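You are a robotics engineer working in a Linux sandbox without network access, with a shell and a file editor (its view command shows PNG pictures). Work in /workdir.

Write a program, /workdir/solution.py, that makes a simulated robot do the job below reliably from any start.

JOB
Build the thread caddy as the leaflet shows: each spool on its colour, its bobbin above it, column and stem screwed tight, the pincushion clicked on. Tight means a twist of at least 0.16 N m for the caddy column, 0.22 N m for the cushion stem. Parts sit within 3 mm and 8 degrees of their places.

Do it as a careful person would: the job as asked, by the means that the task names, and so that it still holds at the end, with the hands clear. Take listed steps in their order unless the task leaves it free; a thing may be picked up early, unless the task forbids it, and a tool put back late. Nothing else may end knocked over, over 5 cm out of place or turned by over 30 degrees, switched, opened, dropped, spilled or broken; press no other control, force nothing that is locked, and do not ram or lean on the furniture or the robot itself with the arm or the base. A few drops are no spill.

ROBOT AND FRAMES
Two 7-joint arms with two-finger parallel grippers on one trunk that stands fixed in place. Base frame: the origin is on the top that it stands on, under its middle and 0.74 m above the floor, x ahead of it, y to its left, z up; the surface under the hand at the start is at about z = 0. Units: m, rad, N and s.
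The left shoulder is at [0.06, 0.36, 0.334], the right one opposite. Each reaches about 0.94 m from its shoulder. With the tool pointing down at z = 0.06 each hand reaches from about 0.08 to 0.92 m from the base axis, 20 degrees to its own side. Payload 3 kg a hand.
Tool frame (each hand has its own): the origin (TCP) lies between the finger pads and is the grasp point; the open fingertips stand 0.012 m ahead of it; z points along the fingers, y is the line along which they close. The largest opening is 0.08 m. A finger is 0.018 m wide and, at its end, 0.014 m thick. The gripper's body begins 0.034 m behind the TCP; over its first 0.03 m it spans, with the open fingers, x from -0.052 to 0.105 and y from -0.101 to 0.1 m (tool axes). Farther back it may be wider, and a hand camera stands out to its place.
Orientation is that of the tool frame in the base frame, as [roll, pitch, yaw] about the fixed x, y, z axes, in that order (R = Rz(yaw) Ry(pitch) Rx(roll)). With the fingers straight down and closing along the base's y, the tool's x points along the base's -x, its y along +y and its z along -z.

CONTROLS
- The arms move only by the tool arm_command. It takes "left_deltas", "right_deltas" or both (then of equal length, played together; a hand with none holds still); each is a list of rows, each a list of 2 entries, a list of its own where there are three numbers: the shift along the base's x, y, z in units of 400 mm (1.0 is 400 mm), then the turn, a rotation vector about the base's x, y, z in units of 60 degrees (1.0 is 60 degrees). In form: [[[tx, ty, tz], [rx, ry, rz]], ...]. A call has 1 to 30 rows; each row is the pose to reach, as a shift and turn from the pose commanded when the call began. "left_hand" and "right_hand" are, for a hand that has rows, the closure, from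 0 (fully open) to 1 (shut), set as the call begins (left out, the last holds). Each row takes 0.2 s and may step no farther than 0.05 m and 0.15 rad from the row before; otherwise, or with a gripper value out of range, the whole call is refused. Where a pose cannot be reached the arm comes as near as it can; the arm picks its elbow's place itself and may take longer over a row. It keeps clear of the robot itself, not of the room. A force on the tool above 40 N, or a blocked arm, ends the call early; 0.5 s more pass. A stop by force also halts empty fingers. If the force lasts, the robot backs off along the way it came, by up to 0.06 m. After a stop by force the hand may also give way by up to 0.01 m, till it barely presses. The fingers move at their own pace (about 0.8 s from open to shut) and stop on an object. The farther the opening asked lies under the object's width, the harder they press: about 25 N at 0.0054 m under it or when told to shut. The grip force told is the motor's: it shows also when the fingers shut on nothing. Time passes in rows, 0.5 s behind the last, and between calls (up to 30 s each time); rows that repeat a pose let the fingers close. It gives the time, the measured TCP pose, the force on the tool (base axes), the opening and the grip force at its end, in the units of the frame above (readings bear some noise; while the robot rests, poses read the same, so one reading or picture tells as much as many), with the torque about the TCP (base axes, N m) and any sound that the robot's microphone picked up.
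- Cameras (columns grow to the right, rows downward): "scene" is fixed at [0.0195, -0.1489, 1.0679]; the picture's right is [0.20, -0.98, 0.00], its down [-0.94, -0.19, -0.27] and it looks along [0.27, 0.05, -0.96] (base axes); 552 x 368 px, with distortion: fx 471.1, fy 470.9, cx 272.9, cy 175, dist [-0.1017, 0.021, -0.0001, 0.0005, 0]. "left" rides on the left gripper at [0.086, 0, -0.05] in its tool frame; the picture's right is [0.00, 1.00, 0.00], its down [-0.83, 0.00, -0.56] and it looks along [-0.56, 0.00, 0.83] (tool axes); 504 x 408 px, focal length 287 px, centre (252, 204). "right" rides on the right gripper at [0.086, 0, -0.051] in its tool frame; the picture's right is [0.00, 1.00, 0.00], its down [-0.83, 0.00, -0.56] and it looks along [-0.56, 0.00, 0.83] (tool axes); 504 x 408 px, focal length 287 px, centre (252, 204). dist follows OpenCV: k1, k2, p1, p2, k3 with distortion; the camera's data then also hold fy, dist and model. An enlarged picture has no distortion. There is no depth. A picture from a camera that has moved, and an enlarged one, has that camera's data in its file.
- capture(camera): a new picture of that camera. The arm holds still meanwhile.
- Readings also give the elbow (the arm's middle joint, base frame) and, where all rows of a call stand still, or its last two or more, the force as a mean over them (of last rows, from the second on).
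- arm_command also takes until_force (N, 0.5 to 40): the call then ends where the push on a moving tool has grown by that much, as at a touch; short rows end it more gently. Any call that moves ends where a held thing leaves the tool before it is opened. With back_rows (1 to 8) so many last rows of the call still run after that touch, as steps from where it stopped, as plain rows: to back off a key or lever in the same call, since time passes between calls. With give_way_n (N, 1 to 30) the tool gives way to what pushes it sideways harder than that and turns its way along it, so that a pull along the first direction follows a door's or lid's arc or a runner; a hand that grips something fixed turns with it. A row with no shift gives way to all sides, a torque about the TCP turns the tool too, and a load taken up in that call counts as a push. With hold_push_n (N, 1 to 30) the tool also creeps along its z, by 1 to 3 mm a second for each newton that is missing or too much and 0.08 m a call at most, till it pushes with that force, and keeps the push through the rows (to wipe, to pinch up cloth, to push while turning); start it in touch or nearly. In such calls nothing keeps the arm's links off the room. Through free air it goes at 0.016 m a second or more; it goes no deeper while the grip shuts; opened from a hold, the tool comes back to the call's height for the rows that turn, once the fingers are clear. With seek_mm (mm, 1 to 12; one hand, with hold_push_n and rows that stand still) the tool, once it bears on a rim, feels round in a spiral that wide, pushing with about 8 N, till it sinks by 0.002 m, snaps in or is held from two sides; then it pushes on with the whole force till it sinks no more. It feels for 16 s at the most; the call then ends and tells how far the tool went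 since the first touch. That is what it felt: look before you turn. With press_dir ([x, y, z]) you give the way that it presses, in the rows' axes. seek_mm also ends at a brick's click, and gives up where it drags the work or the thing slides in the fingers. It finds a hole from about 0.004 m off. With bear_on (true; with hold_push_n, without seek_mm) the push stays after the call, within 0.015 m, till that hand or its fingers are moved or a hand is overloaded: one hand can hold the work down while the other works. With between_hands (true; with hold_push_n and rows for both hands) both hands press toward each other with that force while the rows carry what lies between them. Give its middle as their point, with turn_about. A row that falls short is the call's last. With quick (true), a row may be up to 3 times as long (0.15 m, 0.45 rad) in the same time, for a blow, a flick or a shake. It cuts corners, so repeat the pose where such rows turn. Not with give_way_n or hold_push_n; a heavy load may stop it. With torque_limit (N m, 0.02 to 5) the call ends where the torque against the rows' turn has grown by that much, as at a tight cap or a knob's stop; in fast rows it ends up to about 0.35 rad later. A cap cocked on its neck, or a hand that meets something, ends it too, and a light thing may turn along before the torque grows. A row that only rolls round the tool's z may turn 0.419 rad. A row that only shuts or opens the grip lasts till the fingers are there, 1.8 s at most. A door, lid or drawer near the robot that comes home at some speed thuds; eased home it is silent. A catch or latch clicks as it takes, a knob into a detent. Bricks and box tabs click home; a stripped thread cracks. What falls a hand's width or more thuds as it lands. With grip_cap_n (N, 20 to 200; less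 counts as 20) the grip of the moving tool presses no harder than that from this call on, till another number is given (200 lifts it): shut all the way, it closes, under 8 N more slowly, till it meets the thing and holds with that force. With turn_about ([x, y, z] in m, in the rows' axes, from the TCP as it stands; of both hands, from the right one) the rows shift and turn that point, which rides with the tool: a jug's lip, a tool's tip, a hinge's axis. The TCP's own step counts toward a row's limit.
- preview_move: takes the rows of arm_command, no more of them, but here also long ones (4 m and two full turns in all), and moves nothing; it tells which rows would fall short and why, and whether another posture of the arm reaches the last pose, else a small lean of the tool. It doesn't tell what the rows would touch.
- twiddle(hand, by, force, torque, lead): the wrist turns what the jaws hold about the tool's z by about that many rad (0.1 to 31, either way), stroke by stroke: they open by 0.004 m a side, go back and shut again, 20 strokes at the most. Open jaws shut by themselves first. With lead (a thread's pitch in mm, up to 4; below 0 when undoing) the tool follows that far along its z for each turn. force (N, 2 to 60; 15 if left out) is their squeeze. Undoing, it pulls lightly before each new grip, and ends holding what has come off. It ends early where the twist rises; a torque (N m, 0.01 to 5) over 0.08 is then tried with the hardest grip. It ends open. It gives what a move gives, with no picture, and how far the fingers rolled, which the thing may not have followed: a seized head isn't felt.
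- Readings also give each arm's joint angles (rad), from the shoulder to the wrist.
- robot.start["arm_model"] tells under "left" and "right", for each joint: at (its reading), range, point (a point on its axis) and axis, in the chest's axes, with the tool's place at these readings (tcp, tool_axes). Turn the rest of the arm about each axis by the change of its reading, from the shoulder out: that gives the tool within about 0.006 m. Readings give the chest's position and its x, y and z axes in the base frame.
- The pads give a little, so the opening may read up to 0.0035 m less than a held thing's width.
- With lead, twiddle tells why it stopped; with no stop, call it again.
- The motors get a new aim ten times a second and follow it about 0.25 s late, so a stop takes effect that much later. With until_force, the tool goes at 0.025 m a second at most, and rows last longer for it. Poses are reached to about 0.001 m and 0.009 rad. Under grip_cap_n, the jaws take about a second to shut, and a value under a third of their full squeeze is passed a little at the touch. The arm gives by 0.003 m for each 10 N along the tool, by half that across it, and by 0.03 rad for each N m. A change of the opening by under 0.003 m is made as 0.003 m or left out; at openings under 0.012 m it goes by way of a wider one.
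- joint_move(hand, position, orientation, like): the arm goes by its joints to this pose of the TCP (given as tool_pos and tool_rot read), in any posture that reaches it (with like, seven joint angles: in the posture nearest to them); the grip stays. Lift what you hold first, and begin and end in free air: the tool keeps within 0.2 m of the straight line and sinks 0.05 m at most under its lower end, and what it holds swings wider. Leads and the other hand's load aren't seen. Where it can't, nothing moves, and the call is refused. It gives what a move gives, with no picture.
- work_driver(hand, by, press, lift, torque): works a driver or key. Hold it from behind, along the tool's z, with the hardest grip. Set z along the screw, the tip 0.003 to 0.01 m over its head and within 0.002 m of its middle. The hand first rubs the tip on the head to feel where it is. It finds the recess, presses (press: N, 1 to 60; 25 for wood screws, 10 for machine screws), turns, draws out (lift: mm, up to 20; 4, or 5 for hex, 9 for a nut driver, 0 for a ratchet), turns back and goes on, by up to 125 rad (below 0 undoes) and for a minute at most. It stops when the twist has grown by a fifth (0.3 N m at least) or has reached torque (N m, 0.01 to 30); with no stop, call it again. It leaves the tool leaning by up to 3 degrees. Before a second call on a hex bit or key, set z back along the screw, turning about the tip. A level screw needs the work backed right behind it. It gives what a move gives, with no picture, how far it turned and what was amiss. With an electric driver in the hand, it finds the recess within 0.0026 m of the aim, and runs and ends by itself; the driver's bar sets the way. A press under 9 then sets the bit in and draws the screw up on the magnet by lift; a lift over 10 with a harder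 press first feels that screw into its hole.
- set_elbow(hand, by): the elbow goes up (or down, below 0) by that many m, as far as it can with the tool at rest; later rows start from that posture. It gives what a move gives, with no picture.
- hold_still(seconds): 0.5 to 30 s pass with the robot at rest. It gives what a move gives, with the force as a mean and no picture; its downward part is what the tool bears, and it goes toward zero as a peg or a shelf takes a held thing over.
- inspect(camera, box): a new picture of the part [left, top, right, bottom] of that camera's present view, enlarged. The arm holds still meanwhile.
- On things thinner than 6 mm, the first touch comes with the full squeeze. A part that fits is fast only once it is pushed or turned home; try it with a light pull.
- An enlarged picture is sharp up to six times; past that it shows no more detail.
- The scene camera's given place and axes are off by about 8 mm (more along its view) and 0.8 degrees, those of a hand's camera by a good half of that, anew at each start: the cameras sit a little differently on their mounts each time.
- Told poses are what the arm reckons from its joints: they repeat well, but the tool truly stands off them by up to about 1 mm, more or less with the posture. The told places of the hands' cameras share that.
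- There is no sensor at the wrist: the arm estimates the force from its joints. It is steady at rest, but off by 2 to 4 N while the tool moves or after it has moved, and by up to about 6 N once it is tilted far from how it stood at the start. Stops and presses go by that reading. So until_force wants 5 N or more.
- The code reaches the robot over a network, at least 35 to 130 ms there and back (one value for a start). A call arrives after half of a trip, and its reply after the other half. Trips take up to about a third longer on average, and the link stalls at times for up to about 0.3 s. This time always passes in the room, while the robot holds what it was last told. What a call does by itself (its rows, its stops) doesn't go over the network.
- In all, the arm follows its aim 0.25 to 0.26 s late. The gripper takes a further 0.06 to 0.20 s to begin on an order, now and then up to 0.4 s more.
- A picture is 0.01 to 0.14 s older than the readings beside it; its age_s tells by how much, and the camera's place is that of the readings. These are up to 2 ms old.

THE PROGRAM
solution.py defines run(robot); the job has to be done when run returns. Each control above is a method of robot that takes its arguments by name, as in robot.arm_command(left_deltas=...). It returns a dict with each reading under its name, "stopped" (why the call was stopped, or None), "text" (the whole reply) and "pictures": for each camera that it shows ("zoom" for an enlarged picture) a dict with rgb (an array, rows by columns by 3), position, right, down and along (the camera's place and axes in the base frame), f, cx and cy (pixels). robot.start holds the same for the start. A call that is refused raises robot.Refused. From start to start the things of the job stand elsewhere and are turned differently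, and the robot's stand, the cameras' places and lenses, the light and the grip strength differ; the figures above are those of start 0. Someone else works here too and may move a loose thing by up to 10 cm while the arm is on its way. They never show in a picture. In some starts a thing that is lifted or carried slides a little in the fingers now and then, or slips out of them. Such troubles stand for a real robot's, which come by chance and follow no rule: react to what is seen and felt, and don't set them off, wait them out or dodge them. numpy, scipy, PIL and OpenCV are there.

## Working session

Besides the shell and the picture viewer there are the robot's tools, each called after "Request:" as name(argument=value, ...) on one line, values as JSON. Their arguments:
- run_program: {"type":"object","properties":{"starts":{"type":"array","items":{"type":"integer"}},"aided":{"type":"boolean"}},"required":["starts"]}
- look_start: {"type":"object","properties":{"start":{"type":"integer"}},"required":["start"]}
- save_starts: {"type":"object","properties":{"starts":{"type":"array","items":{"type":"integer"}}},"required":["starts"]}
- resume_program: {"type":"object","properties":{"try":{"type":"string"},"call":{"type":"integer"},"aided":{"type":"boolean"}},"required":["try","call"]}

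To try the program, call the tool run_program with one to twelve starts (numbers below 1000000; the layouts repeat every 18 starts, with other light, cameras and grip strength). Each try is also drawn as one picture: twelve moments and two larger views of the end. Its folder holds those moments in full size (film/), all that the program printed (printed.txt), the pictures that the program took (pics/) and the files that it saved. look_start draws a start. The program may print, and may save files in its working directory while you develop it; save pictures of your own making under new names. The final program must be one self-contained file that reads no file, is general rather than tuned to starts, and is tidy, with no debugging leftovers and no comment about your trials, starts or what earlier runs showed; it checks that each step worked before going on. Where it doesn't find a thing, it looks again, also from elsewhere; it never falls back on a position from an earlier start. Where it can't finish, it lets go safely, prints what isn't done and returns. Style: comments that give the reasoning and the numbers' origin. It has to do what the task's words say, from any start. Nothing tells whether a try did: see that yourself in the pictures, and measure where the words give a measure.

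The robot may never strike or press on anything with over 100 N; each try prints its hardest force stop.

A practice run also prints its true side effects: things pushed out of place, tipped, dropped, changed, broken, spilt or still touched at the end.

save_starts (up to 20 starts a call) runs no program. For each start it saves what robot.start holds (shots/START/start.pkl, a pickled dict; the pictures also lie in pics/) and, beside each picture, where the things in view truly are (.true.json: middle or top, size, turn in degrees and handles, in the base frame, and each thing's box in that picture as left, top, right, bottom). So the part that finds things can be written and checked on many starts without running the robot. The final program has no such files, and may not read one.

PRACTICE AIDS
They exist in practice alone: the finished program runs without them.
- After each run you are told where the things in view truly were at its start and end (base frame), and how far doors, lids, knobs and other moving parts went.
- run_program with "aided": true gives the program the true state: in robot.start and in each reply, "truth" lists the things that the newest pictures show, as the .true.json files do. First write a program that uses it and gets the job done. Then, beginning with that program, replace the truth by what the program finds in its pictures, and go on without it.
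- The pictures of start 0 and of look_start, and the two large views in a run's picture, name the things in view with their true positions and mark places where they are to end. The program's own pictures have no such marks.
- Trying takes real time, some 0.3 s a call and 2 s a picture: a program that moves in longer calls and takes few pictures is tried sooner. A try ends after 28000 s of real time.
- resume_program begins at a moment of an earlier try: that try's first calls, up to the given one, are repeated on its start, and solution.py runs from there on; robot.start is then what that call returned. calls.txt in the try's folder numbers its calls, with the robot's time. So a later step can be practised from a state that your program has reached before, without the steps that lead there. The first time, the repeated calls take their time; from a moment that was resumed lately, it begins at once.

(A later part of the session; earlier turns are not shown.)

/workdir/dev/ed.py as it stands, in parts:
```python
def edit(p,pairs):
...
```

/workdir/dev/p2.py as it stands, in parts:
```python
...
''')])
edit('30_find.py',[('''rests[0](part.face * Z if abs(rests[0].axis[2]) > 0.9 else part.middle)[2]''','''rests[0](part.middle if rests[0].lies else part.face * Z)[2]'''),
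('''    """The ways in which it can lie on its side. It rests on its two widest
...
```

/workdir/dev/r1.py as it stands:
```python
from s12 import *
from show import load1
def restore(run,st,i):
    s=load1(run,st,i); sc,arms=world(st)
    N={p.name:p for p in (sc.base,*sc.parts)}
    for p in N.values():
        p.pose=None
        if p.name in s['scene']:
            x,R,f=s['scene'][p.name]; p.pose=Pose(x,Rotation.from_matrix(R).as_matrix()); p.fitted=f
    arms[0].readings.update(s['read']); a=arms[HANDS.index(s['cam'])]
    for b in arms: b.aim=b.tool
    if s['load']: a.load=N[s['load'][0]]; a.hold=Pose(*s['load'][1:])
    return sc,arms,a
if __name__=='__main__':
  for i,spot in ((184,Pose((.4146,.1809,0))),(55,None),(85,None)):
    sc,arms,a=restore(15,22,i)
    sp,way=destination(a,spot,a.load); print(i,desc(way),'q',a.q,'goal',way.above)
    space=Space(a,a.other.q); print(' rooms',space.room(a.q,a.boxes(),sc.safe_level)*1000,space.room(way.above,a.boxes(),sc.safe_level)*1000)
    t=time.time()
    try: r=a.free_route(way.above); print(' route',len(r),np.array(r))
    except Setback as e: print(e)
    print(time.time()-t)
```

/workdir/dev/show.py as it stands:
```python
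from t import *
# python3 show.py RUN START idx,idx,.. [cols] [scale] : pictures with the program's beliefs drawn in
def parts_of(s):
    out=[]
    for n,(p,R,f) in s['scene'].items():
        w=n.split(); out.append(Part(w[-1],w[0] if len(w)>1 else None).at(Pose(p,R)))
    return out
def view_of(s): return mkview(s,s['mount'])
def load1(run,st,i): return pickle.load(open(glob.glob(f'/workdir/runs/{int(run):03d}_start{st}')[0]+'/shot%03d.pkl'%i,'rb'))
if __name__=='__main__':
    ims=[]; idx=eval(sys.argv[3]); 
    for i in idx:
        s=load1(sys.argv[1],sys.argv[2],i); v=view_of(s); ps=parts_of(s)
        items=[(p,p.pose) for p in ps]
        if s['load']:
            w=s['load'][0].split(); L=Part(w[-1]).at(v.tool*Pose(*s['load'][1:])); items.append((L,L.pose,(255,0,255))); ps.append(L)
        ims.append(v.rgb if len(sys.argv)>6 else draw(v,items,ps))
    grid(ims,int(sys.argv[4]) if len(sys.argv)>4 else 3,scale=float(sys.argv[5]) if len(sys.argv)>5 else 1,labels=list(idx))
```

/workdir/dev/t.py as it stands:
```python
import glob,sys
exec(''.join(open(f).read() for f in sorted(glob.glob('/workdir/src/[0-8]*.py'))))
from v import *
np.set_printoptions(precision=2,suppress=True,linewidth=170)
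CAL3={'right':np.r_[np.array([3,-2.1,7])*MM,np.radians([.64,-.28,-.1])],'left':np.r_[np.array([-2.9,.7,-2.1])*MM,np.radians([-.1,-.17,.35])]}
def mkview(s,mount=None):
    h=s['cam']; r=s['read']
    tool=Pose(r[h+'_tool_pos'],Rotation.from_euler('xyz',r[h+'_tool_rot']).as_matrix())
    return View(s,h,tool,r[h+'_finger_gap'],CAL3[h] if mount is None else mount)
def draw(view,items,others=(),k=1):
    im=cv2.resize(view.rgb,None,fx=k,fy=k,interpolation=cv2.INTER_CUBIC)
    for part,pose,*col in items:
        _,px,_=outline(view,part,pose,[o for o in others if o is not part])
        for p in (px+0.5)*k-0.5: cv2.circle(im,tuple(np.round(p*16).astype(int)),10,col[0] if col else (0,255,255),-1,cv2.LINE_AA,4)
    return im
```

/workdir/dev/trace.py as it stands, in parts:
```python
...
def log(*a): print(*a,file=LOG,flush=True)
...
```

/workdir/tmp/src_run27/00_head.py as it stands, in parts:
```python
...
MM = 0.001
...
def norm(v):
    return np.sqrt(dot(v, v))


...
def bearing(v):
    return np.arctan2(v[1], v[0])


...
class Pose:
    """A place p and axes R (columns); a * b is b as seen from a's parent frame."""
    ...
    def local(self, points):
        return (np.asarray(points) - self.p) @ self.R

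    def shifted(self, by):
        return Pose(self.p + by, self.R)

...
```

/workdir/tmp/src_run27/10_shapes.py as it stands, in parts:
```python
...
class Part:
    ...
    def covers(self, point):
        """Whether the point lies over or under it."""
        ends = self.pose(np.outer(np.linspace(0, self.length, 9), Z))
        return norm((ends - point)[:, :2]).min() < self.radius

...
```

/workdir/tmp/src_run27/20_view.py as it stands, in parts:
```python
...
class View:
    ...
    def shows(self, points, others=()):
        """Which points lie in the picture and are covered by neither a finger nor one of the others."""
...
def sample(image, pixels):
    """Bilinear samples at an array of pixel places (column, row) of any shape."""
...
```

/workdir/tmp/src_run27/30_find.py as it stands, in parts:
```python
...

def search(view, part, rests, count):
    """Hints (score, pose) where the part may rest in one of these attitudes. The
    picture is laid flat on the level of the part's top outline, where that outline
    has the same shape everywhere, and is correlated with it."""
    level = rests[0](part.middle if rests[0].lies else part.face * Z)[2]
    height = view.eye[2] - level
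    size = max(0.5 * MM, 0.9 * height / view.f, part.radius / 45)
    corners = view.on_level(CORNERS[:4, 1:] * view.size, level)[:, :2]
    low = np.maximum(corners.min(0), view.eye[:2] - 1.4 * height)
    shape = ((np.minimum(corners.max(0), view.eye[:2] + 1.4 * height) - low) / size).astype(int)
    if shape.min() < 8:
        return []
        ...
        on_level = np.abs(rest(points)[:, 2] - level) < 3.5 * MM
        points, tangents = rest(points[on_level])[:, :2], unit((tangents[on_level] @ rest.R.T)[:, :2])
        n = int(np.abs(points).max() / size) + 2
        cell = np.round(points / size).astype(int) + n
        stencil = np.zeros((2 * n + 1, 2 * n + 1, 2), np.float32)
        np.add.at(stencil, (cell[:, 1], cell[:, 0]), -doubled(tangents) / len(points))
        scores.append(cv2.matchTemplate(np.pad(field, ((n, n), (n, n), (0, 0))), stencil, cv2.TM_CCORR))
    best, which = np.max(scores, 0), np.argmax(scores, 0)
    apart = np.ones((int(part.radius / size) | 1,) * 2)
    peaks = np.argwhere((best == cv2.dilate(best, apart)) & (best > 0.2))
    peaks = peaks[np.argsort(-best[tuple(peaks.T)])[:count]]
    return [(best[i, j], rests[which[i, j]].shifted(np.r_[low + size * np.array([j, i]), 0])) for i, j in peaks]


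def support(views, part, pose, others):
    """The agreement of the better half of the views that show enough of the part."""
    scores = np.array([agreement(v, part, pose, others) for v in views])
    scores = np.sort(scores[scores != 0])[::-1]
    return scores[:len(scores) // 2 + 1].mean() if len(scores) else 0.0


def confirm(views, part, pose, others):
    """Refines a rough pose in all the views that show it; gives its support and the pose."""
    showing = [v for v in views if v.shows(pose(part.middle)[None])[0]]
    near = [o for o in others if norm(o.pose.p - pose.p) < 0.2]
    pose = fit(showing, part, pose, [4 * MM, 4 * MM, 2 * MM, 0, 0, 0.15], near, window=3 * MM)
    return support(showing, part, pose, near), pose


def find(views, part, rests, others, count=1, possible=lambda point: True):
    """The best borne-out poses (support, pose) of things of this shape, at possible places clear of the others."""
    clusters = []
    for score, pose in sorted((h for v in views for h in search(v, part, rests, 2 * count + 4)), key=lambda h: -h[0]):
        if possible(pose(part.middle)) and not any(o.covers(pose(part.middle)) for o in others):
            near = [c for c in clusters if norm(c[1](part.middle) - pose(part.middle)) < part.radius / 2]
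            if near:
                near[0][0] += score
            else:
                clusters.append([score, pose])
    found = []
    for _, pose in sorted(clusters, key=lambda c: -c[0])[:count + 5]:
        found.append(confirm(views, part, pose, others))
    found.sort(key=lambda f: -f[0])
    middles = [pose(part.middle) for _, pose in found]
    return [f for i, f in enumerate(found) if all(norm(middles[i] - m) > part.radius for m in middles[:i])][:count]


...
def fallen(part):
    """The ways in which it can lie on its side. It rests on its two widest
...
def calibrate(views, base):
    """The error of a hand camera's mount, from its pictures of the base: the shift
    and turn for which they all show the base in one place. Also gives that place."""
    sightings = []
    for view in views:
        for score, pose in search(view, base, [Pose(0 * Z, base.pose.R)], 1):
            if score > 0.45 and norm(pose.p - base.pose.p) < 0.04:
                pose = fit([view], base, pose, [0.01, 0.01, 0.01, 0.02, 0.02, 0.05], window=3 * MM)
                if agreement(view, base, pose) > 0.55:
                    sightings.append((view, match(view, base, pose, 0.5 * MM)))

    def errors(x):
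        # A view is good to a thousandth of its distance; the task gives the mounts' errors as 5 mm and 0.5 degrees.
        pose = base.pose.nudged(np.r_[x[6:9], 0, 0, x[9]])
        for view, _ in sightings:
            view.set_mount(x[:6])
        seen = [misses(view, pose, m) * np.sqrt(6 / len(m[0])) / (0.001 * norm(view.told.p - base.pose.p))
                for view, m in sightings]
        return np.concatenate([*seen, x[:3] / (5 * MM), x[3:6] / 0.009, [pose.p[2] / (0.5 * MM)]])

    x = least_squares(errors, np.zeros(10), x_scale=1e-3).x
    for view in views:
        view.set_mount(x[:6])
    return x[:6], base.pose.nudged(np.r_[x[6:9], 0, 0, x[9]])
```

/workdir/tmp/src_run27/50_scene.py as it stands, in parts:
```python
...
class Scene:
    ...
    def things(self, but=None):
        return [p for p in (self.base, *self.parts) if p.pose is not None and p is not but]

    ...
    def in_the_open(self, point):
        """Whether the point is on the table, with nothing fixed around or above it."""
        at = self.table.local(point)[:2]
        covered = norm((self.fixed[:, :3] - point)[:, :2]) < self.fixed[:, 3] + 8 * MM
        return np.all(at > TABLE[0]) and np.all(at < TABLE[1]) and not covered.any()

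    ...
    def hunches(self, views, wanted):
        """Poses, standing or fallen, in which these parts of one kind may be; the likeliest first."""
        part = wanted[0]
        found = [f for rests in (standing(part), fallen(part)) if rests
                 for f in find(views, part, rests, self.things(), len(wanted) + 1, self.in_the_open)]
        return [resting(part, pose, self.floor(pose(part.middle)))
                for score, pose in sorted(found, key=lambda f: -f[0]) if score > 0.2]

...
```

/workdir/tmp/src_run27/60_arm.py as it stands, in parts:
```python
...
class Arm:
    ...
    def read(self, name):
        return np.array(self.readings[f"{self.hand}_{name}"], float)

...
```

View /workdir/tmp/a.png

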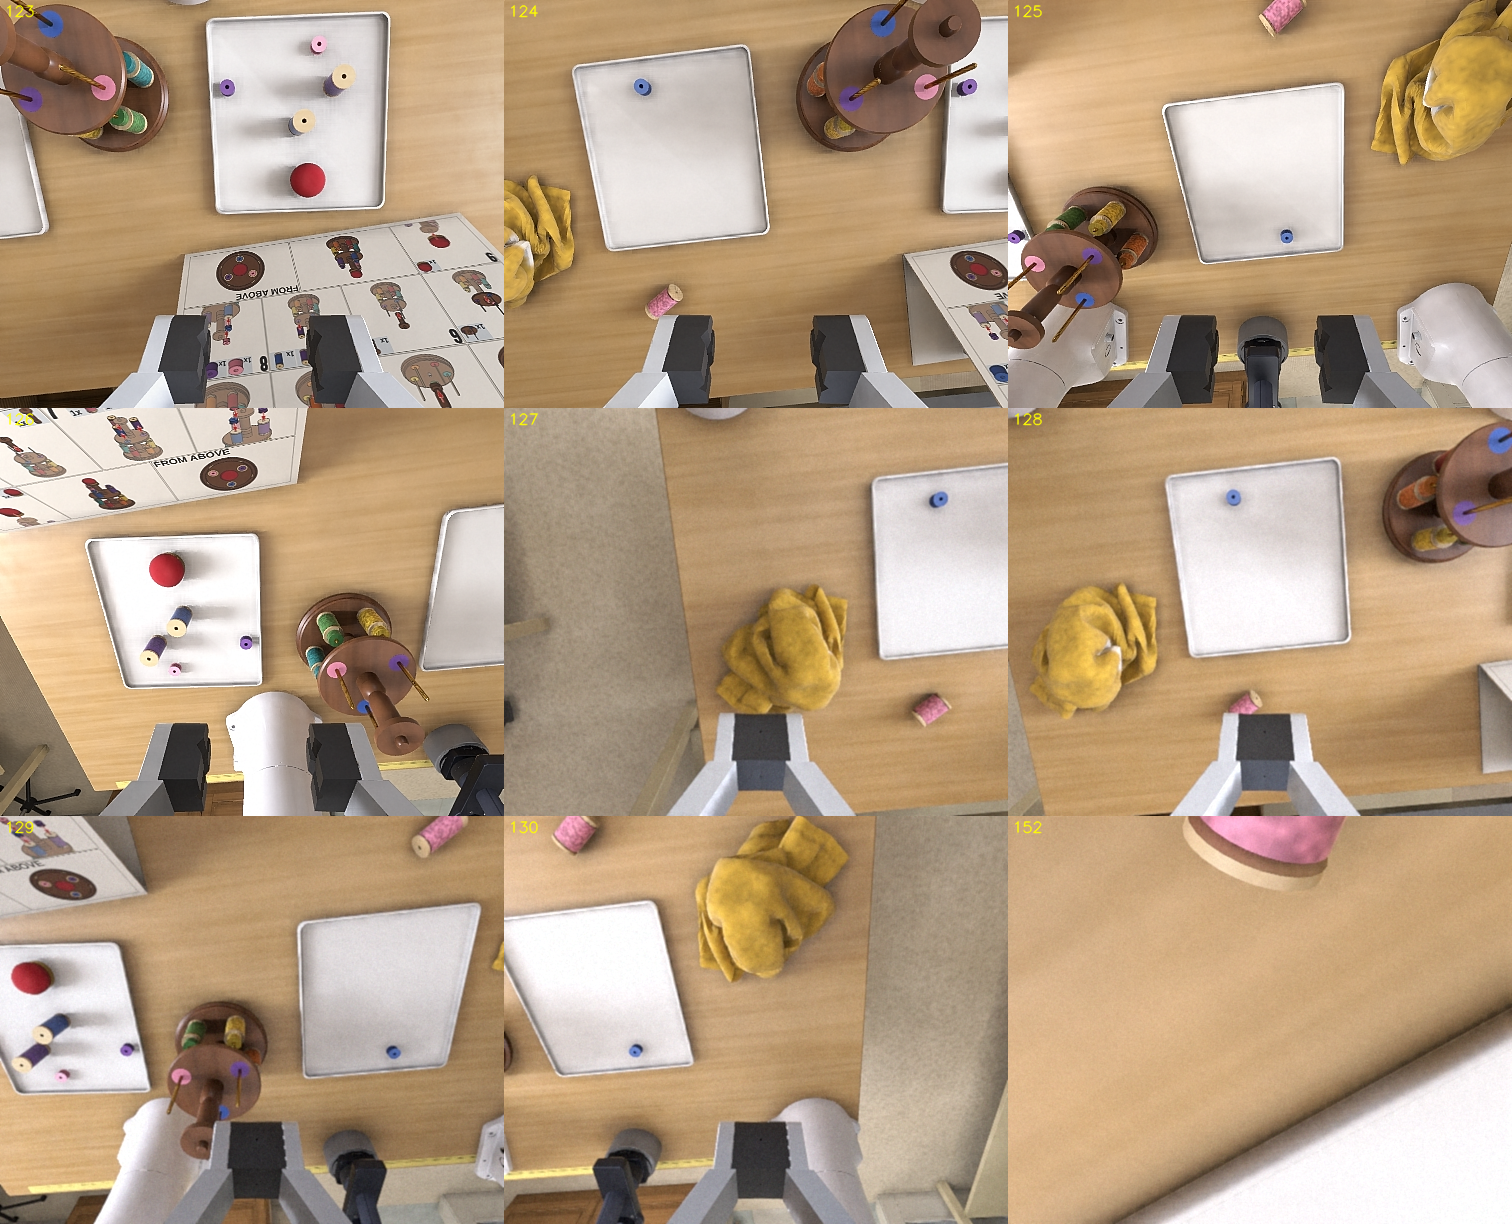

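```bash
cd /workdir/dev; cat > f1.py <<'EOF'
from r1 import *
from show import view_of
sc,arms,a=restore(27,40,133)
V=[view_of(load1(27,40,i)) for i in range(123,131)]
part=[p for p in sc.parts if p.name=='pink spool'][0]; part.pose=None
T=np.array([.5567,-.0263,.015])
print('open',sc.in_the_open(T), sc.table.local(T))
rests=fallen(part)
for i,v in enumerate(V):
    H=search(v,part,rests,60)
    print(123+i,[ (k,'%.2f'%s,(p(part.middle)-T)[:2]*1000) for k,(s,p) in enumerate(H) if norm(p(part.middle)-T)<.02], 'top',['%.2f'%s for s,p in H[:12]], 'open',sum(sc.in_the_open(p(part.middle)) for s,p in H[:12]))
for s,p in find(V,part,rests,sc.things(),6,sc.in_the_open): print('%.2f'%s,p(part.middle)*1000)
EOF
OMP_NUM_THREADS=1 timeout 500 python f1.py; grep -l RECOGNISE ../runs/*/log.txt
```

```text
open True [ 0.27 -0.31  0.01]
123 [] top ['0.47', '0.44', '0.41', '0.41', '0.40', '0.39', '0.39', '0.39', '0.39', '0.38', '0.38', '0.38'] open 8
124 [(29, '0.33', array([ 0.39, -5.76]))] top ['0.47', '0.44', '0.44', '0.42', '0.41', '0.40', '0.38', '0.38', '0.38', '0.38', '0.38', '0.38'] open 5
125 [(47, '0.33', array([-1.84,  1.66]))] top ['0.54', '0.50', '0.48', '0.46', '0.45', '0.44', '0.44', '0.44', '0.44', '0.41', '0.40', '0.40'] open 5
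126 [] top ['0.50', '0.48', '0.48', '0.46', '0.46', '0.45', '0.43', '0.43', '0.43', '0.43', '0.42', '0.42'] open 11
127 [(0, '0.44', array([1.74, 4.99])), (1, '0.40', array([-8.9 , -8.32])), (9, '0.33', array([  1.74, -12.31]))] top ['0.44', '0.40', '0.37', '0.36', '0.35', '0.34', '0.34', '0.34', '0.33', '0.33', '0.33', '0.32'] open 7
128 [] top ['0.44', '0.44', '0.38', '0.37', '0.37', '0.37', '0.36', '0.35', '0.35', '0.35', '0.35', '0.34'] open 11
129 [] top ['0.53', '0.52', '0.44', '0.43', '0.42', '0.41', '0.41', '0.38', '0.38', '0.37', '0.37', '0.37'] open 12
130 [(19, '0.32', array([-1.61, -1.57]))] top ['0.42', '0.40', '0.40', '0.40', '0.40', '0.39', '0.39', '0.38', '0.38', '0.37', '0.36', '0.34'] open 3
0.36 [558.63 -21.52  14.92]
0.34 [377.25 490.85  17.05]
0.34 [ -4.6  464.53  15.72]
0.32 [135.75 428.5   15.83]
0.29 [-19.64 465.3   16.15]
0.18 [ 15.76 466.84  16.2 ]
../runs/022_start22/log.txt
../runs/023_start22/log.txt
../runs/024_start15/log.txt
../runs/025_start15/log.txt
../runs/025_start18/log.txt
../runs/025_start20/log.txt
../runs/025_start27/log.txt
../runs/025_start31/log.txt
../runs/027_start36/log.txt
../runs/027_start40/log.txt
../runs/027_start42/log.txt
../runs/027_start43/log.txt
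../runs/027_start45/log.txt
../runs/027_start53/log.txt
```

```bash
cd /workdir/dev; cat > f2.py <<'EOF'
# every recovery of earlier runs: is the lost part among the hunches from the overview?
from r1 import *
from show import view_of
import re
cases=[]
for f in sorted(glob.glob('../runs/02[2-9]*/log.txt')+glob.glob('../runs/03*/log.txt')):
    run,st=map(int,re.search(r'(\d+)_start(\d+)',f).groups())
    secs=open(f).read().split('  RECOVER\n')[1:]
    for k,sec in enumerate(secs):
        head=sec.split('MISSING')[0]
        if 'RECOGNISE' not in head: continue
        m=re.search(r'RECOGNISE (\w+) .*?-> \(array\(\[(.*?)\]\), \'lean (\d+) brg (-?\d+)',''.join(secs[k:]))
        if not m: print('never found',run,st,k); continue
        shots=[(int(a),int(b)) for a,b in re.findall(r'shot (\d+) f (\d+)',head)]
        full=list(itertools.takewhile(lambda s:s[1]<300,shots))[:8]
        first=int(re.search(r'shot (\d+) f \d+\n  RECOGNISE',head).group(1))
        cases.append((run,st,[s[0] for s in full],first,m.group(1),np.array(eval(m.group(2)))*MM,int(m.group(3))))
if __name__=='__main__':
  for run,st,idx,first,kind,T,lean in cases:
    if sys.argv[1:] and str(run) not in sys.argv[1:]: continue
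    sc,arms,a=restore(run,st,first); V=[view_of(load1(run,st,i)) for i in idx]
    wanted=[p for p in sc.parts if p.pose is None and p.kind==kind]
    t=time.process_time(); Hs=sc.hunches(V,wanted)
    print(run,st,idx[0],wanted[0].name,'lean',lean,T[:2],'|',' '.join('%s%.0f'%('L' if h.lies else 'S',norm((h(wanted[0].middle)-T)[:2])*1000) for h in Hs),'%.0fs'%(time.process_time()-t),flush=True)
EOF
OMP_NUM_THREADS=1 timeout 570 python f2.py
```

```text
never found 25 15 3
never found 25 15 4
never found 25 15 5
never found 25 15 7
never found 25 15 8
never found 25 15 9
never found 25 15 10
never found 25 15 11
never found 25 18 0
never found 25 18 2
never found 25 18 3
never found 25 18 4
never found 25 18 5
never found 25 20 2
never found 25 20 3
never found 25 20 4
never found 25 20 5
never found 25 27 0
never found 25 27 1
never found 25 27 2
never found 25 27 3
never found 25 27 4
never found 25 27 5
never found 25 27 6
never found 25 27 7
never found 25 31 3
never found 25 31 4
never found 25 31 5
never found 25 31 6
never found 25 31 7
never found 25 31 8
never found 25 31 10
never found 25 31 12
22 22 0 tier lean 0 [ 0.33 -0.04] | S0 5s
22 22 30 column lean 90 [0.44 0.53] |  11s
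22 22 47 column lean 90 [0.44 0.53] |  11s
23 22 6 red spool lean 90 [0.58 0.12] | L3 S331 L319 S353 6s
23 22 22 column lean 90 [0.44 0.53] |  11s
23 22 56 green spool lean 90 [0.55 0.15] | L1 S314 L288 7s
24 15 32 green spool lean 0 [0.44 0.33] | S2 L72 L303 7s
27 36 33 green spool lean 0 [0.29 0.03] | S1 L93 L136 7s
27 40 123 pink spool lean 90 [ 0.56 -0.03] | L746 L620 7s
27 40 160 pink spool lean 90 [ 0.56 -0.03] | L558 L623 6s
27 40 196 pink spool lean 90 [ 0.56 -0.03] | L625 L550 6s
27 40 249 blue spool lean 90 [0.26 0.61] | L2 L165 S346 6s
27 42 18 column lean 0 [0.39 0.47] | S1 L651 L637 11s
27 42 123 tier lean 0 [ 0.29 -0.15] | S67 S301 5s
27 42 165 purple spool lean 0 [0.45 0.04] | S0 6s
27 43 72 green bobbin lean 0 [0.27 0.04] | S1 L889 L182 S390 5s
27 45 100 tier lean 0 [ 0.38 -0.24] | S0 5s
27 53 31 green spool lean 0 [0.37 0.25] | S1 L84 L55 6s
```

```bash
cd /workdir; awk '/====  tier/,/====  stem/' runs/027_start42/log.txt | grep -v " joint  \|^     [a-su-z]" | cut -c1-200 | head -70; cd dev;  OMP_NUM_THREADS=1 python show.py 27 42 "[123,124,125,126,127,128,129,130,133]" 3 1 raw
```

```text
====  tier
  wall 2018 cpu 169
  PLAN tier ('tier', 'r 0.23 hd   90 p 0.00 d0', 'r 0.20 hd   90 p 0.00 d0', 'None') 1.9s
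  c547 t934 r arm_c {'right_hand': 0.8125} -> [188. 148. 131.] gap 15.4 F[ 0.3 -0.3 -1. ] g0  
  shot 121 f 552
  LOCATE 0.93 tier [347.6 -170.2 3.9 | ax -0.0 -0.0 | yaw -0.6]
  c554 t946 r arm_c {'until_force': 7} -> [ 371.2 -131.5  106.8] gap 15.4 F[ 0.1 -0.3  0.7] g0  
  FEEL left -0.1
  shot 122 f 323
  LOCATE 0.90 tier [347.2 -170.3 3.9 | ax -0.0 -0.0 | yaw -0.6]
  c556 t947 r arm_c  -> [ 370.6 -131.5   98.7] gap 15.4 F[ 0.4 -0.2  0.7] g0  
  c557 t949 r arm_c {'until_force': 7} -> [ 370.6 -131.6   75.2] gap 15.4 F[0.7 0.7 0.2] g0  
  FEEL left 0.3
  c558 t950 r arm_c {'right_hand': 1.0} -> [ 370.6 -131.6   75.2] gap 4.6 F[1.  0.7 0.6] g37  
  c559 t951 r arm_c  -> [ 370.2 -132.1  144. ] gap 0.0 F[ 1.4 -1.  -1.3] g26  stopped in row 4 (right hand): the held thing left the tool; the commanded pose is now the measured one
  SETBACK in advance : the right arm was stopped: stopped in row 4 (right hand): the held thing left the tool; the commanded pose is now the measured one (last agreement 0.90)
  RECOVER
  c560 t952 l hold_ {'seconds': 1.0} -> [248.3 790.2 712.5] gap 30.4 F[-0.4  0.7 -1. ] g0  
  shot 123 f 287
  shot 124 f 287
  shot 125 f 287
  shot 126 f 287
  shot 127 f 287
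  shot 128 f 287
  shot 129 f 287
  shot 130 f 287
  shot 131 f 915
  ANCHOR 0.70 [250.0 130.9 22.0 | ax 0.0 0.0 | yaw 5.4]
  shot 132 f 446
  NOT ON PIN 0.04
  shot 133 f 424
  RECOGNISE tier [ 351.58 -165.27   17.  ] lean 0 -> None last 0.08 3.3s
  shot 134 f 894
  RECOGNISE tier [  75.54 -358.06   13.  ] lean 0 -> None last 0.13 3.6s
  shot 135 f 287
  shot 136 f 287
  shot 137 f 287
  shot 138 f 287
  shot 139 f 287
  shot 140 f 287
  shot 141 f 287
  shot 142 f 455
  RECOGNISE tier [ 288.27 -145.91   17.  ] lean 0 -> (array([ 288.12, -145.33,   16.73]), 'lean 0 brg 0', '0.90') last 0.90 3.8s
     tier [288.1 -145.3 4.0 | ax 0.0 0.0 | yaw -2.5]
  MISSING []
  PLAN tier ('tier', 'r 0.70 hd  180 p 0.00 d0', 'r 0.20 hd -172 p 0.00 d0', 'None') 2.1s
  c633 t1100 r arm_c {'right_hand': 0.8125} -> [315.3 -99.8 122.6] gap 15.0 F[ 1.6 -0.8  1. ] g0  
  shot 143 f 513
  LOCATE 0.92 tier [287.8 -145.6 3.7 | ax 0.0 0.0 | yaw -2.5]
  c637 t1108 r arm_c {'until_force': 7} -> [ 311.4 -108.   106.4] gap 15.0 F[ 0.4 -0.8  1.8] g0  
  FEEL left -0.3
  shot 144 f 358
  LOCATE 0.89 tier [287.9 -145.7 3.8 | ax 0.0 0.0 | yaw -2.3]
  c639 t1109 r arm_c  -> [ 312.2 -108.7   98.4] gap 15.0 F[ 0.6 -1.   0. ] g0  
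  c640 t1110 r arm_c  -> [ 311.7 -107.8   98.7] gap 15.0 F[ 1.1 -1.   0.3] g0  
  c641 t1111 r arm_c {'until_force': 7} -> [ 312.1 -107.8   75. ] gap 15.0 F[ 0.7 -0.1  1.3] g0  
  FEEL left 0.2
  c642 t1112 r arm_c {'right_hand': 1.0} -> [ 312.  -107.9   75.1] gap 4.6 F[ 0.1 -0.6  3.1] g36  
  c643 t1115 r arm_c  -> [ 312.5 -107.   184.6] gap 4.6 F[-0.4 -0.7 -1.5] g37  
  shot 145 f 414
  HOLD 0.82 [-24.10 37.97 71.05 | sw 0.0 side 0.2]
  DEST None r 0.20 hd -172 p -0.00 d0
  shot 146 f 414
  HOLD 0.79 [-24.12 37.68 71.12 | sw 0.1 side 0.3]
  LOOKOUT [-51.96 -30.     0.  ]
  c650 t1123 r arm_c  -> [216.5 141.9 239.6] gap 4.6 F[ 1.5 -0.2 -0.9] g38  
  shot 147 f 414
  HOLD 0.80 [-24.20 37.78 71.31 | sw 0.1 side 0.3]
  shot 148 f 730
  ANCHOR 0.78 [250.7 131.0 21.7 | ax 0.0 0.0 | yaw -0.3]
```

View /workdir/tmp/a.png

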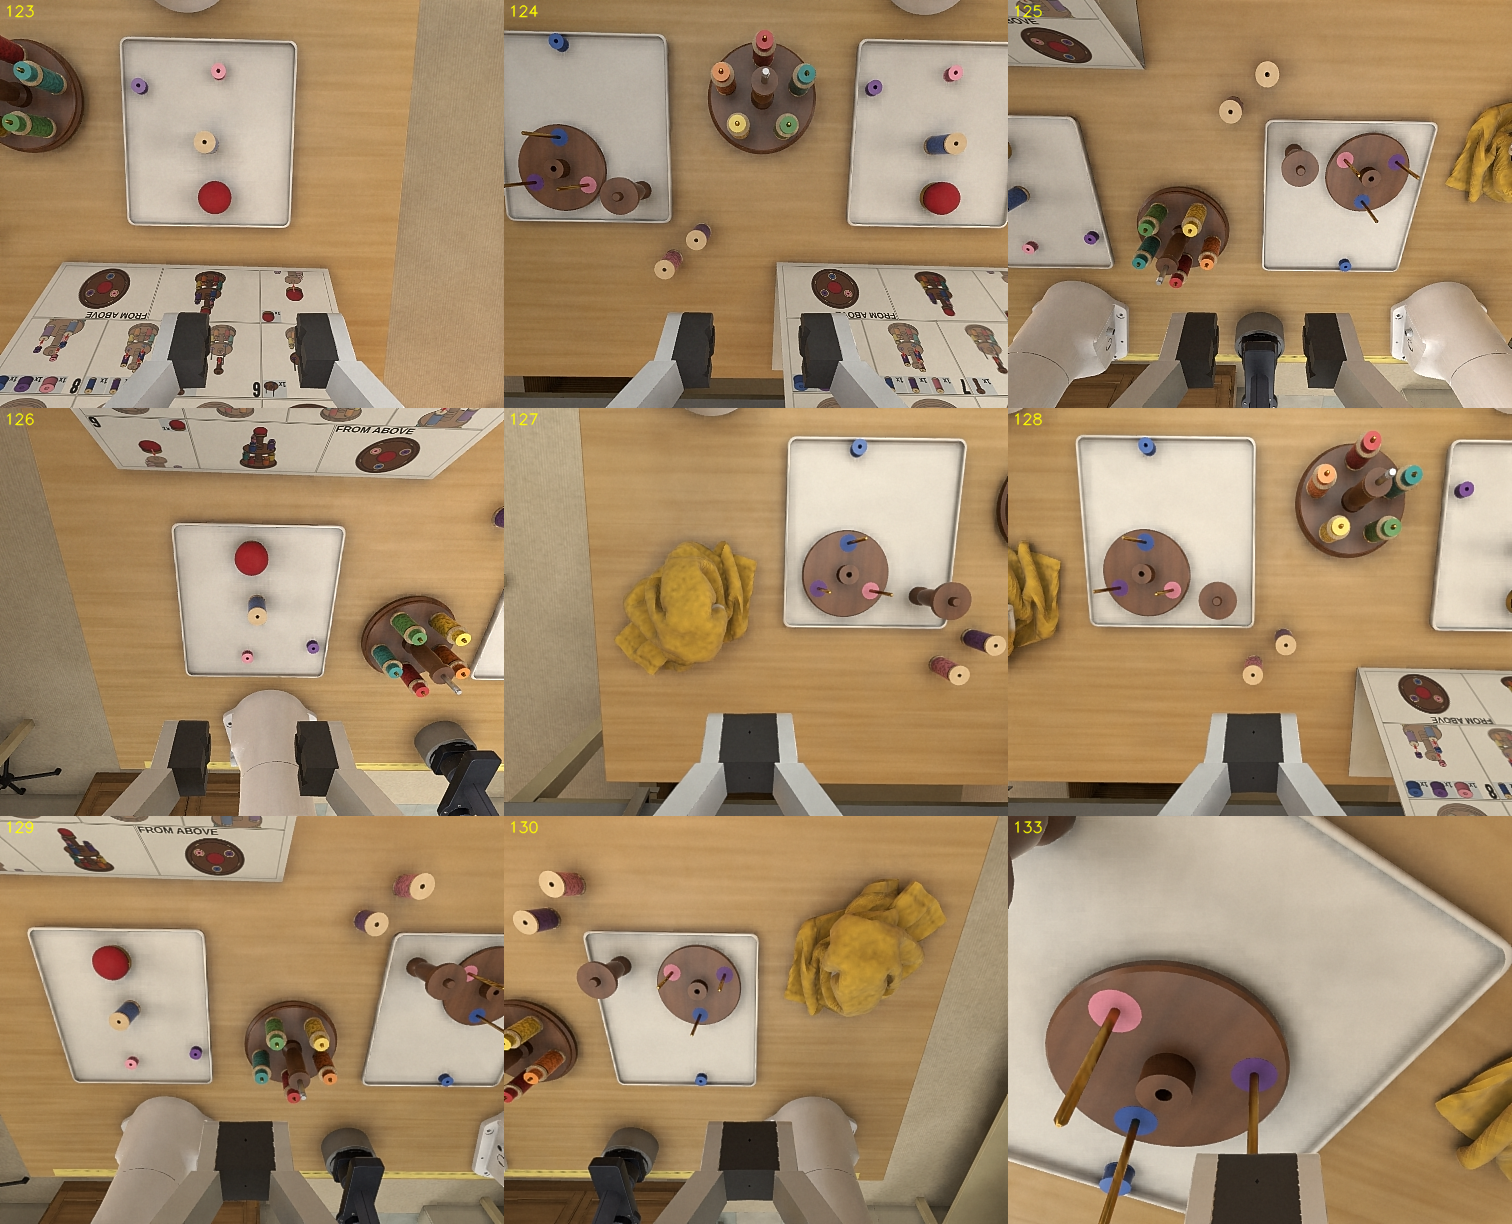

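```bash
cd /workdir/dev; cat ed.py; python - <<'EOF'
from ed import edit
edit('30_find.py',[
('''def search(view, part, rests, count):
    """Hints (score, pose) where the part may rest in one of these attitudes. The
    picture is laid flat on the level of the part's top outline, where that outline
    has the same shape everywhere, and is correlated with it."""''',
'''def search(view, part, rests):
    """Hints (score, pose) where the part may rest in one of these attitudes, the best
    first. The picture is laid flat on the level of the part's top outline, where that
    outline has the same shape everywhere, and is correlated with it."""'''),
('''    apart = np.ones((int(part.radius / size) | 1,) * 2)
''','''    if rests[0].lies:  # rims and the wood's grain have such straight sides too, but no body between them
        best += 0.5 * stands_out(flat, part.radius / size)
    apart = np.ones((int(part.radius / size) | 1,) * 2)
'''),
('''[:count]]
    return [(best[i, j], rests[which[i, j]].shifted(np.r_[low + size * np.array([j, i]), 0])) for i, j in peaks]
''','''[:60]]
    return [(best[i, j], rests[which[i, j]].shifted(np.r_[low + size * np.array([j, i]), 0])) for i, j in peaks]


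def stands_out(log, radius):
    """For each pixel, the share of a patch of this radius that differs in colour from its surroundings by a third."""
    image = np.uint8(45 * np.nan_to_num(log))
    around = cv2.medianBlur(image, int(6 * radius) | 1)
    return cv2.blur(np.minimum(1, norm(np.float32(image) - around) / 15), (int(1.4 * radius),) * 2)
'''),
(('''    clusters = []
''','''    found = []
'''),'''    def hints(view):
        for score, pose in search(view, part, rests):
            middle = pose(part.middle)
            if possible(middle) and not any(o.covers(middle) for o in others):
                if not pose.lies or view.shows(middle[None], others)[0]:
                    yield score, pose

    clusters = []
    for score, pose in sorted((h for v in views for h in itertools.islice(hints(v), 2 * count + 4)), key=lambda h: -h[0]):
        near = [c for c in clusters if norm(c[1](part.middle) - pose(part.middle)) < part.radius / 2]
        if near:
            near[0][0] += score
        else:
            clusters.append([score, pose])
'''),
('search(view, base, [Pose(0 * Z, base.pose.R)], 1)','search(view, base, [Pose(0 * Z, base.pose.R)])[:1]')])
EOF
sed -n 60,90p ../src/30_find.py; grep -n "search(" ../src/*.py *.py | head -20; OMP_NUM_THREADS=1 timeout 570 python f2.py | grep -v never
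```

```text
def edit(p,pairs):
    p='/workdir/src/'+p; s=open(p).read()
    for a,b in pairs:
        if isinstance(a,tuple):
            i=s.index(a[0]); j=s.index(a[1],i) if a[1] else len(s); s=s[:i]+b+s[j:]
        else:
            assert s.count(a)==1,(p,a,s.count(a)); s=s.replace(a,b)
    open(p,'w').write(s)

def find(views, part, rests, others, count=1, possible=lambda point: True):
    """The best borne-out poses (support, pose) of things of this shape, at possible places clear of the others."""
    def hints(view):
        for score, pose in search(view, part, rests):
            middle = pose(part.middle)
            if possible(middle) and not any(o.covers(middle) for o in others):
                if not pose.lies or view.shows(middle[None], others)[0]:
                    yield score, pose

    clusters = []
    for score, pose in sorted((h for v in views for h in itertools.islice(hints(v), 2 * count + 4)), key=lambda h: -h[0]):
        near = [c for c in clusters if norm(c[1](part.middle) - pose(part.middle)) < part.radius / 2]
        if near:
            near[0][0] += score
        else:
            clusters.append([score, pose])
    found = []
    for _, pose in sorted(clusters, key=lambda c: -c[0])[:count + 5]:
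        found.append(confirm(views, part, pose, others))
    found.sort(key=lambda f: -f[0])
    middles = [pose(part.middle) for _, pose in found]
    return [f for i, f in enumerate(found) if all(norm(middles[i] - m) > part.radius for m in middles[:i])][:count]


def upright(yaws=(0,), z=0.002):
    return [Pose(z * Z, spin(Z, yaw)) for yaw in yaws]


def standing(part):
    return upright(np.radians(np.arange(0, 120, 8)) if part.keyed else (0,))
../src/30_find.py:3:def search(view, part, rests):
../src/30_find.py:64:        for score, pose in search(view, part, rests):
../src/30_find.py:150:        for score, pose in search(view, base, [Pose(0 * Z, base.pose.R)])[:1]:
../src/80_job.py:229:        self.search(everything)
../src/80_job.py:254:    def search(self, views):
../src/80_job.py:283:        self.search(views)
f1.py:10:    H=search(v,part,rests,60)
f2.py:7:    run,st=map(int,re.search(r'(\d+)_start(\d+)',f).groups())
f2.py:12:        m=re.search(r'RECOGNISE (\w+) .*?-> \(array\(\[(.*?)\]\), \'lean (\d+) brg (-?\d+)',''.join(secs[k:]))
f2.py:16:        first=int(re.search(r'shot (\d+) f \d+\n  RECOGNISE',head).group(1))
o2.py:6:    m=re.search(r'fall short: row ([\d, ]+) \(row (\d+): ([^;]*);',d['text'])
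orc.py:6:    m=re.search(r'\(row (\d+): ([^;]*);',o['text'])
s4.py:3:def search(view, part, attitudes, level, count=12):
s4.py:34:        c=search(v,B,[Pose([0,0,0],spin(Z,a)) for a in np.radians(np.arange(0,72,6))],.022,3)
s5.py:15:    sc,pose,v=max(((s,p,v) for v in full[1::4] for s,p in search(v,B,upright(np.radians(np.arange(0,72,6)),0),1)),key=lambda h:h[0])
22 22 0 tier lean 0 [ 0.33 -0.04] | S0 S494 5s
22 22 30 column lean 90 [0.44 0.53] | L34 11s
22 22 47 column lean 90 [0.44 0.53] | L34 11s
23 22 6 red spool lean 90 [0.58 0.12] | L3 S331 S353 6s
23 22 22 column lean 90 [0.44 0.53] | L916 12s
23 22 56 green spool lean 90 [0.55 0.15] | L1 S314 7s
24 15 32 green spool lean 0 [0.44 0.33] | S2 S76 L532 L417 7s
27 36 33 green spool lean 0 [0.29 0.03] | S1 L96 L50 S370 7s
27 40 123 pink spool lean 90 [ 0.56 -0.03] | L5 L548 7s
27 40 160 pink spool lean 90 [ 0.56 -0.03] | L558 L623 7s
27 40 196 pink spool lean 90 [ 0.56 -0.03] | L550 L5 7s
27 40 249 blue spool lean 90 [0.26 0.61] | L2 L164 S346 7s
27 42 18 column lean 0 [0.39 0.47] | S1 L651 L831 13s
27 42 123 tier lean 0 [ 0.29 -0.15] | S67 S301 6s
27 42 165 purple spool lean 0 [0.45 0.04] | S0 L267 7s
27 43 72 green bobbin lean 0 [0.27 0.04] | S1 L468 S382 L343 5s
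27 45 100 tier lean 0 [ 0.38 -0.24] | S0 6s
27 53 31 green spool lean 0 [0.37 0.25] | S1 S440 L55 L113 7s
```

```bash
cd /workdir/dev; sed -i 's/upright(np.radians(np.arange(0,72,6)),0),1))/upright(np.radians(np.arange(0,72,6)),0))[:1])/' s5.py; cat > f3.py <<'EOF'
from f2 import *
for run,st,idx,first,kind,T,lean in cases:
    if lean<45: continue
    sc,arms,a=restore(run,st,first); V=[view_of(load1(run,st,i)) for i in idx]
    part=[p for p in sc.parts if p.pose is None and p.kind==kind][0]; others=sc.things(); rests=fallen(part)
    def hints(view):
        for score, pose in search(view, part, rests):
            middle = pose(part.middle)
            if sc.in_the_open(middle) and not any(o.covers(middle) for o in others):
                if view.shows(middle[None], others)[0]: yield score, pose
    clusters=[]
    for score, pose in sorted((h for v in V for h in itertools.islice(hints(v), 8)), key=lambda h: -h[0]):
        near = [c for c in clusters if norm(c[1](part.middle) - pose(part.middle)) < part.radius / 2]
        if near: near[0][0] += score; near[0][2].append(round(float(score),2))
        else: clusters.append([score, pose,[round(float(score),2)]])
    print(run,st,part.name,T)
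    for s,p,l in sorted(clusters,key=lambda c:-c[0])[:5]:
        print('   %.2f'%s,l,p(part.middle)[:2]*1000,'%.0f'%(norm((p(part.middle)-T)[:2])*1000),'brg %.0f'%np.degrees(bearing(p.axis)),'sup %.2f'%confirm(V,part,p,others)[0])
EOF
OMP_NUM_THREADS=1 timeout 570 python f3.py | grep -v never
```

```text
22 22 column [0.44 0.53 0.01]
   3.48 [0.9, 0.89, 0.85, 0.83] [ 321.38 -119.45] 657 brg -170 sup 0.18
   2.41 [0.83, 0.8, 0.78] [ 375.49 -109.57] 639 brg 10 sup 0.12
   1.82 [0.91, 0.91] [ 346.62 -124.  ] 657 brg 0 sup 0.09
   1.73 [0.88, 0.85] [408.58 524.03] 34 brg 90 sup 0.26
   1.72 [0.87, 0.85] [ 336.36 -113.3 ] 648 brg 0 sup 0.13
22 22 column [0.44 0.53 0.01]
   2.76 [0.93, 0.92, 0.91] [ 352.37 -123.67] 657 brg 0 sup 0.09
   2.54 [0.87, 0.85, 0.82] [ 336.39 -113.82] 649 brg 0 sup 0.12
   2.54 [0.86, 0.85, 0.83] [409.3  517.03] 35 brg 90 sup 0.24
   2.54 [0.86, 0.84, 0.83] [410.93 498.48] 43 brg -80 sup 0.13
   2.44 [0.83, 0.8, 0.8] [ 378.28 -109.01] 639 brg 10 sup 0.12
23 22 red spool [0.58 0.12 0.01]
   2.97 [0.76, 0.74, 0.74, 0.73] [ 391.91 -110.66] 294 brg 130 sup 0.13
   2.90 [0.77, 0.72, 0.71, 0.7] [ 289.18 -120.12] 373 brg 70 sup 0.09
   2.29 [0.79, 0.75, 0.75] [276.33 408.75] 418 brg 100 sup 0.17
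   1.88 [1.01, 0.88] [575.56 114.34] 4 brg 140 sup 0.35
   1.50 [0.79, 0.71] [ 231.59 -107.06] 412 brg 100 sup 0.07
23 22 column [0.44 0.53 0.01]
   3.45 [0.88, 0.86, 0.86, 0.84] [410.26 510.66] 36 brg 90 sup 0.19
   3.28 [0.83, 0.83, 0.82, 0.8] [ 350.52 -112.76] 646 brg 0 sup 0.16
   2.70 [0.92, 0.89, 0.89] [ 345.26 -124.47] 658 brg 0 sup 0.10
   2.43 [0.82, 0.81, 0.8] [ 295.91 -113.14] 657 brg 180 sup 0.08
   1.79 [0.91, 0.88] [ 314.12 -119.55] 659 brg -170 sup 0.16
23 22 green spool [0.55 0.15 0.01]
   4.63 [1.01, 0.94, 0.91, 0.9, 0.88] [546.61 149.17] 1 brg 20 sup 0.55
   3.00 [0.8, 0.75, 0.73, 0.73] [407.   409.77] 294 brg 150 sup 0.19
   2.98 [0.77, 0.76, 0.73, 0.73] [ 391.82 -110.06] 303 brg 130 sup 0.13
   2.24 [0.77, 0.73, 0.73] [ 287.89 -118.16] 373 brg 70 sup 0.08
   1.53 [0.78, 0.75] [375.94 -94.21] 298 brg 90 sup 0.07
27 40 pink spool [ 0.56 -0.03  0.02]
   2.39 [0.89, 0.75, 0.74] [547.8  -34.62] 12 brg 130 sup 0.18
   1.83 [0.91, 0.91] [370.92 489.89] 549 brg 0 sup 0.33
   1.71 [0.9, 0.81] [558.44 -21.31] 5 brg 140 sup 0.36
   1.52 [0.76, 0.76] [558.38 -29.36] 3 brg 140 sup 0.29
   1.51 [0.76, 0.75] [402.74 376.61] 431 brg 170 sup 0.07
27 40 pink spool [ 0.56 -0.03  0.02]
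   3.19 [0.88, 0.8, 0.77, 0.74] [555.61 -22.  ] 4 brg 140 sup 0.34
   2.78 [0.94, 0.93, 0.91] [376.64 492.1 ] 549 brg 10 sup 0.36
   2.40 [0.89, 0.76, 0.75] [546.28 -36.67] 15 brg 130 sup 0.16
   2.11 [0.72, 0.69, 0.69] [ 457.9  -102.28] 125 brg 10 sup 0.13
   1.02 [1.02] [130.85 430.49] 625 brg 40 sup 0.34
27 40 pink spool [ 0.56 -0.03  0.02]
   3.20 [0.88, 0.79, 0.79, 0.73] [557.6  -20.68] 6 brg 140 sup 0.33
   2.39 [0.88, 0.78, 0.73] [546.95 -35.32] 13 brg 130 sup 0.15
   1.88 [0.95, 0.93] [375.57 493.11] 550 brg 10 sup 0.37
   1.46 [0.74, 0.72] [401.62 378.46] 433 brg 170 sup 0.06
   1.43 [0.73, 0.7] [ 457.26 -102.84] 126 brg 10 sup 0.14
27 40 blue spool [0.26 0.61 0.02]
   3.67 [0.98, 0.96, 0.91, 0.82] [268.26 600.74] 9 brg 40 sup 0.36
   2.85 [0.95, 0.95, 0.94] [377.42 490.29] 164 brg 0 sup 0.27
   2.13 [0.72, 0.71, 0.7] [ 457.2 -103.7] 739 brg 10 sup 0.11
   1.56 [0.79, 0.77] [277.18 610.93] 13 brg 70 sup -0.04
   1.35 [0.69, 0.66] [ 234.11 -125.75] 736 brg 20 sup 0.04
```

```bash
cd /workdir/dev; python - <<'EOF'
from ed import edit
edit('30_find.py',[
('''    if rests[0].lies:  # rims and the wood's grain have such straight sides too, but no body between them
        best += 0.5 * stands_out(flat, part.radius / size)
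''',''),
(('''    peaks = peaks[np.argsort(-best''','''def support('''),'''    if rests[0].lies:
        # Rims and the wood's grain have straight sides too, but no body between them that is unlike both neighbours.
        beside = 1.9 * part.radius / size * np.array([np.cross(Z, rest.axis)[:2] for rest in rests])[which[tuple(peaks.T)]]
        body, *sides = sample(cv2.blur(np.nan_to_num(flat), (5, 5)), [peaks[:, ::-1] + k * beside for k in (0, -1, 1)])
        peaks = peaks[norm(sides - body).min(0) > 0.35]
    peaks = peaks[np.argsort(-best[tuple(peaks.T)])[:60]]
    return [(best[i, j], rests[which[i, j]].shifted(np.r_[low + size * np.array([j, i]), 0])) for i, j in peaks]


''')])
EOF
OMP_NUM_THREADS=1 timeout 570 python f3.py | grep -v never
```

```text
22 22 column [0.44 0.53 0.01]
   1.34 [0.35, 0.34, 0.33, 0.32] [210.17  -8.54] 583 brg 100 sup 0.14
   1.00 [0.34, 0.34, 0.32] [213.54 -47.08] 617 brg -90 sup 0.15
   0.75 [0.39, 0.36] [408.58 524.03] 34 brg 90 sup 0.26
   0.74 [0.38, 0.36] [ 354.68 -108.52] 641 brg -170 sup 0.08
   0.74 [0.4, 0.34] [411.18 503.77] 39 brg -80 sup 0.13
22 22 column [0.44 0.53 0.01]
   1.39 [0.38, 0.34, 0.34, 0.33] [410.93 498.48] 43 brg -80 sup 0.13
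   1.02 [0.36, 0.36, 0.31] [212.25  -7.8 ] 582 brg 100 sup 0.17
   1.00 [0.34, 0.34, 0.32] [213.18 -44.57] 616 brg -90 sup 0.15
   0.80 [0.42, 0.38] [ 322.73 -119.62] 658 brg -170 sup 0.18
   0.71 [0.36, 0.35] [409.3  517.03] 35 brg 90 sup 0.24
23 22 red spool [0.58 0.12 0.01]
   1.13 [0.29, 0.29, 0.28, 0.27] [251.34   4.23] 345 brg 0 sup 0.14
   1.12 [0.32, 0.29, 0.28, 0.23] [249.17 -17.27] 354 brg 170 sup 0.14
   1.07 [0.29, 0.28, 0.26, 0.25] [264.54  -8.3 ] 337 brg 40 sup 0.11
   0.91 [0.32, 0.3, 0.29] [235.07 -17.27] 367 brg 0 sup 0.14
   0.88 [0.51, 0.38] [575.56 114.34] 4 brg 140 sup 0.35
23 22 column [0.44 0.53 0.01]
   1.25 [0.42, 0.42, 0.4] [ 315.43 -119.55] 659 brg -170 sup 0.16
   1.10 [0.4, 0.37, 0.34] [410.26 510.66] 36 brg 90 sup 0.19
   1.03 [0.35, 0.35, 0.33] [213.32 -46.39] 617 brg -90 sup 0.15
   1.01 [0.35, 0.35, 0.31] [210.63  -8.69] 584 brg 100 sup 0.15
   0.74 [0.38, 0.36] [ 331.3  -115.33] 652 brg -170 sup 0.14
23 22 green spool [0.55 0.15 0.01]
   2.13 [0.51, 0.44, 0.41, 0.4, 0.38] [546.61 149.17] 1 brg 20 sup 0.55
   1.17 [0.31, 0.29, 0.29, 0.27] [246.81  -4.37] 337 brg 100 sup 0.22
   1.15 [0.32, 0.31, 0.28, 0.25] [250.66 -17.2 ] 340 brg 170 sup 0.13
   0.89 [0.33, 0.28, 0.28] [235.27 -18.48] 354 brg 0 sup 0.12
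   0.85 [0.3, 0.29, 0.26] [251.89   8.85] 327 brg 0 sup 0.19
27 40 pink spool [ 0.56 -0.03  0.02]
   1.24 [0.42, 0.41, 0.41] [376.99 491.3 ] 548 brg 10 sup 0.34
   0.77 [0.44, 0.33] [558.44 -21.31] 5 brg 140 sup 0.36
   0.67 [0.4, 0.26] [547.8  -34.62] 12 brg 130 sup 0.18
   0.63 [0.33, 0.3] [286.6  487.48] 580 brg 170 sup 0.16
   0.55 [0.29, 0.26] [233.12 543.5 ] 655 brg 170 sup 0.04
27 40 pink spool [ 0.56 -0.03  0.02]
   1.29 [0.44, 0.43, 0.41] [376.64 492.1 ] 549 brg 10 sup 0.36
   1.24 [0.41, 0.3, 0.27, 0.26] [546.28 -36.67] 15 brg 130 sup 0.16
   1.00 [0.41, 0.33, 0.26] [555.61 -22.  ] 4 brg 140 sup 0.34
   0.52 [0.26, 0.26] [231.05 543.24] 656 brg 170 sup 0.01
   0.50 [0.5] [376.64 501.58] 558 brg 10 sup 0.40
27 40 pink spool [ 0.56 -0.03  0.02]
   1.09 [0.41, 0.35, 0.32] [557.6  -20.68] 6 brg 140 sup 0.33
   0.91 [0.39, 0.29, 0.24] [546.95 -35.32] 13 brg 130 sup 0.15
   0.89 [0.45, 0.43] [375.57 493.11] 550 brg 10 sup 0.37
   0.57 [0.3, 0.27] [284.99 491.98] 585 brg 0 sup 0.14
   0.50 [0.25, 0.25] [195.93 540.25] 672 brg 50 sup 0.15
27 40 blue spool [0.26 0.61 0.02]
   1.71 [0.48, 0.46, 0.41, 0.36] [268.26 600.74] 9 brg 40 sup 0.36
   1.35 [0.46, 0.45, 0.44] [375.28 487.35] 165 brg 0 sup 0.34
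   0.57 [0.29, 0.28] [277.18 610.93] 13 brg 70 sup -0.04
   0.56 [0.56] [260.61 609.66] 4 brg 40 sup 0.47
   0.43 [0.43] [377.42 478.6 ] 173 brg 0 sup 0.24
```

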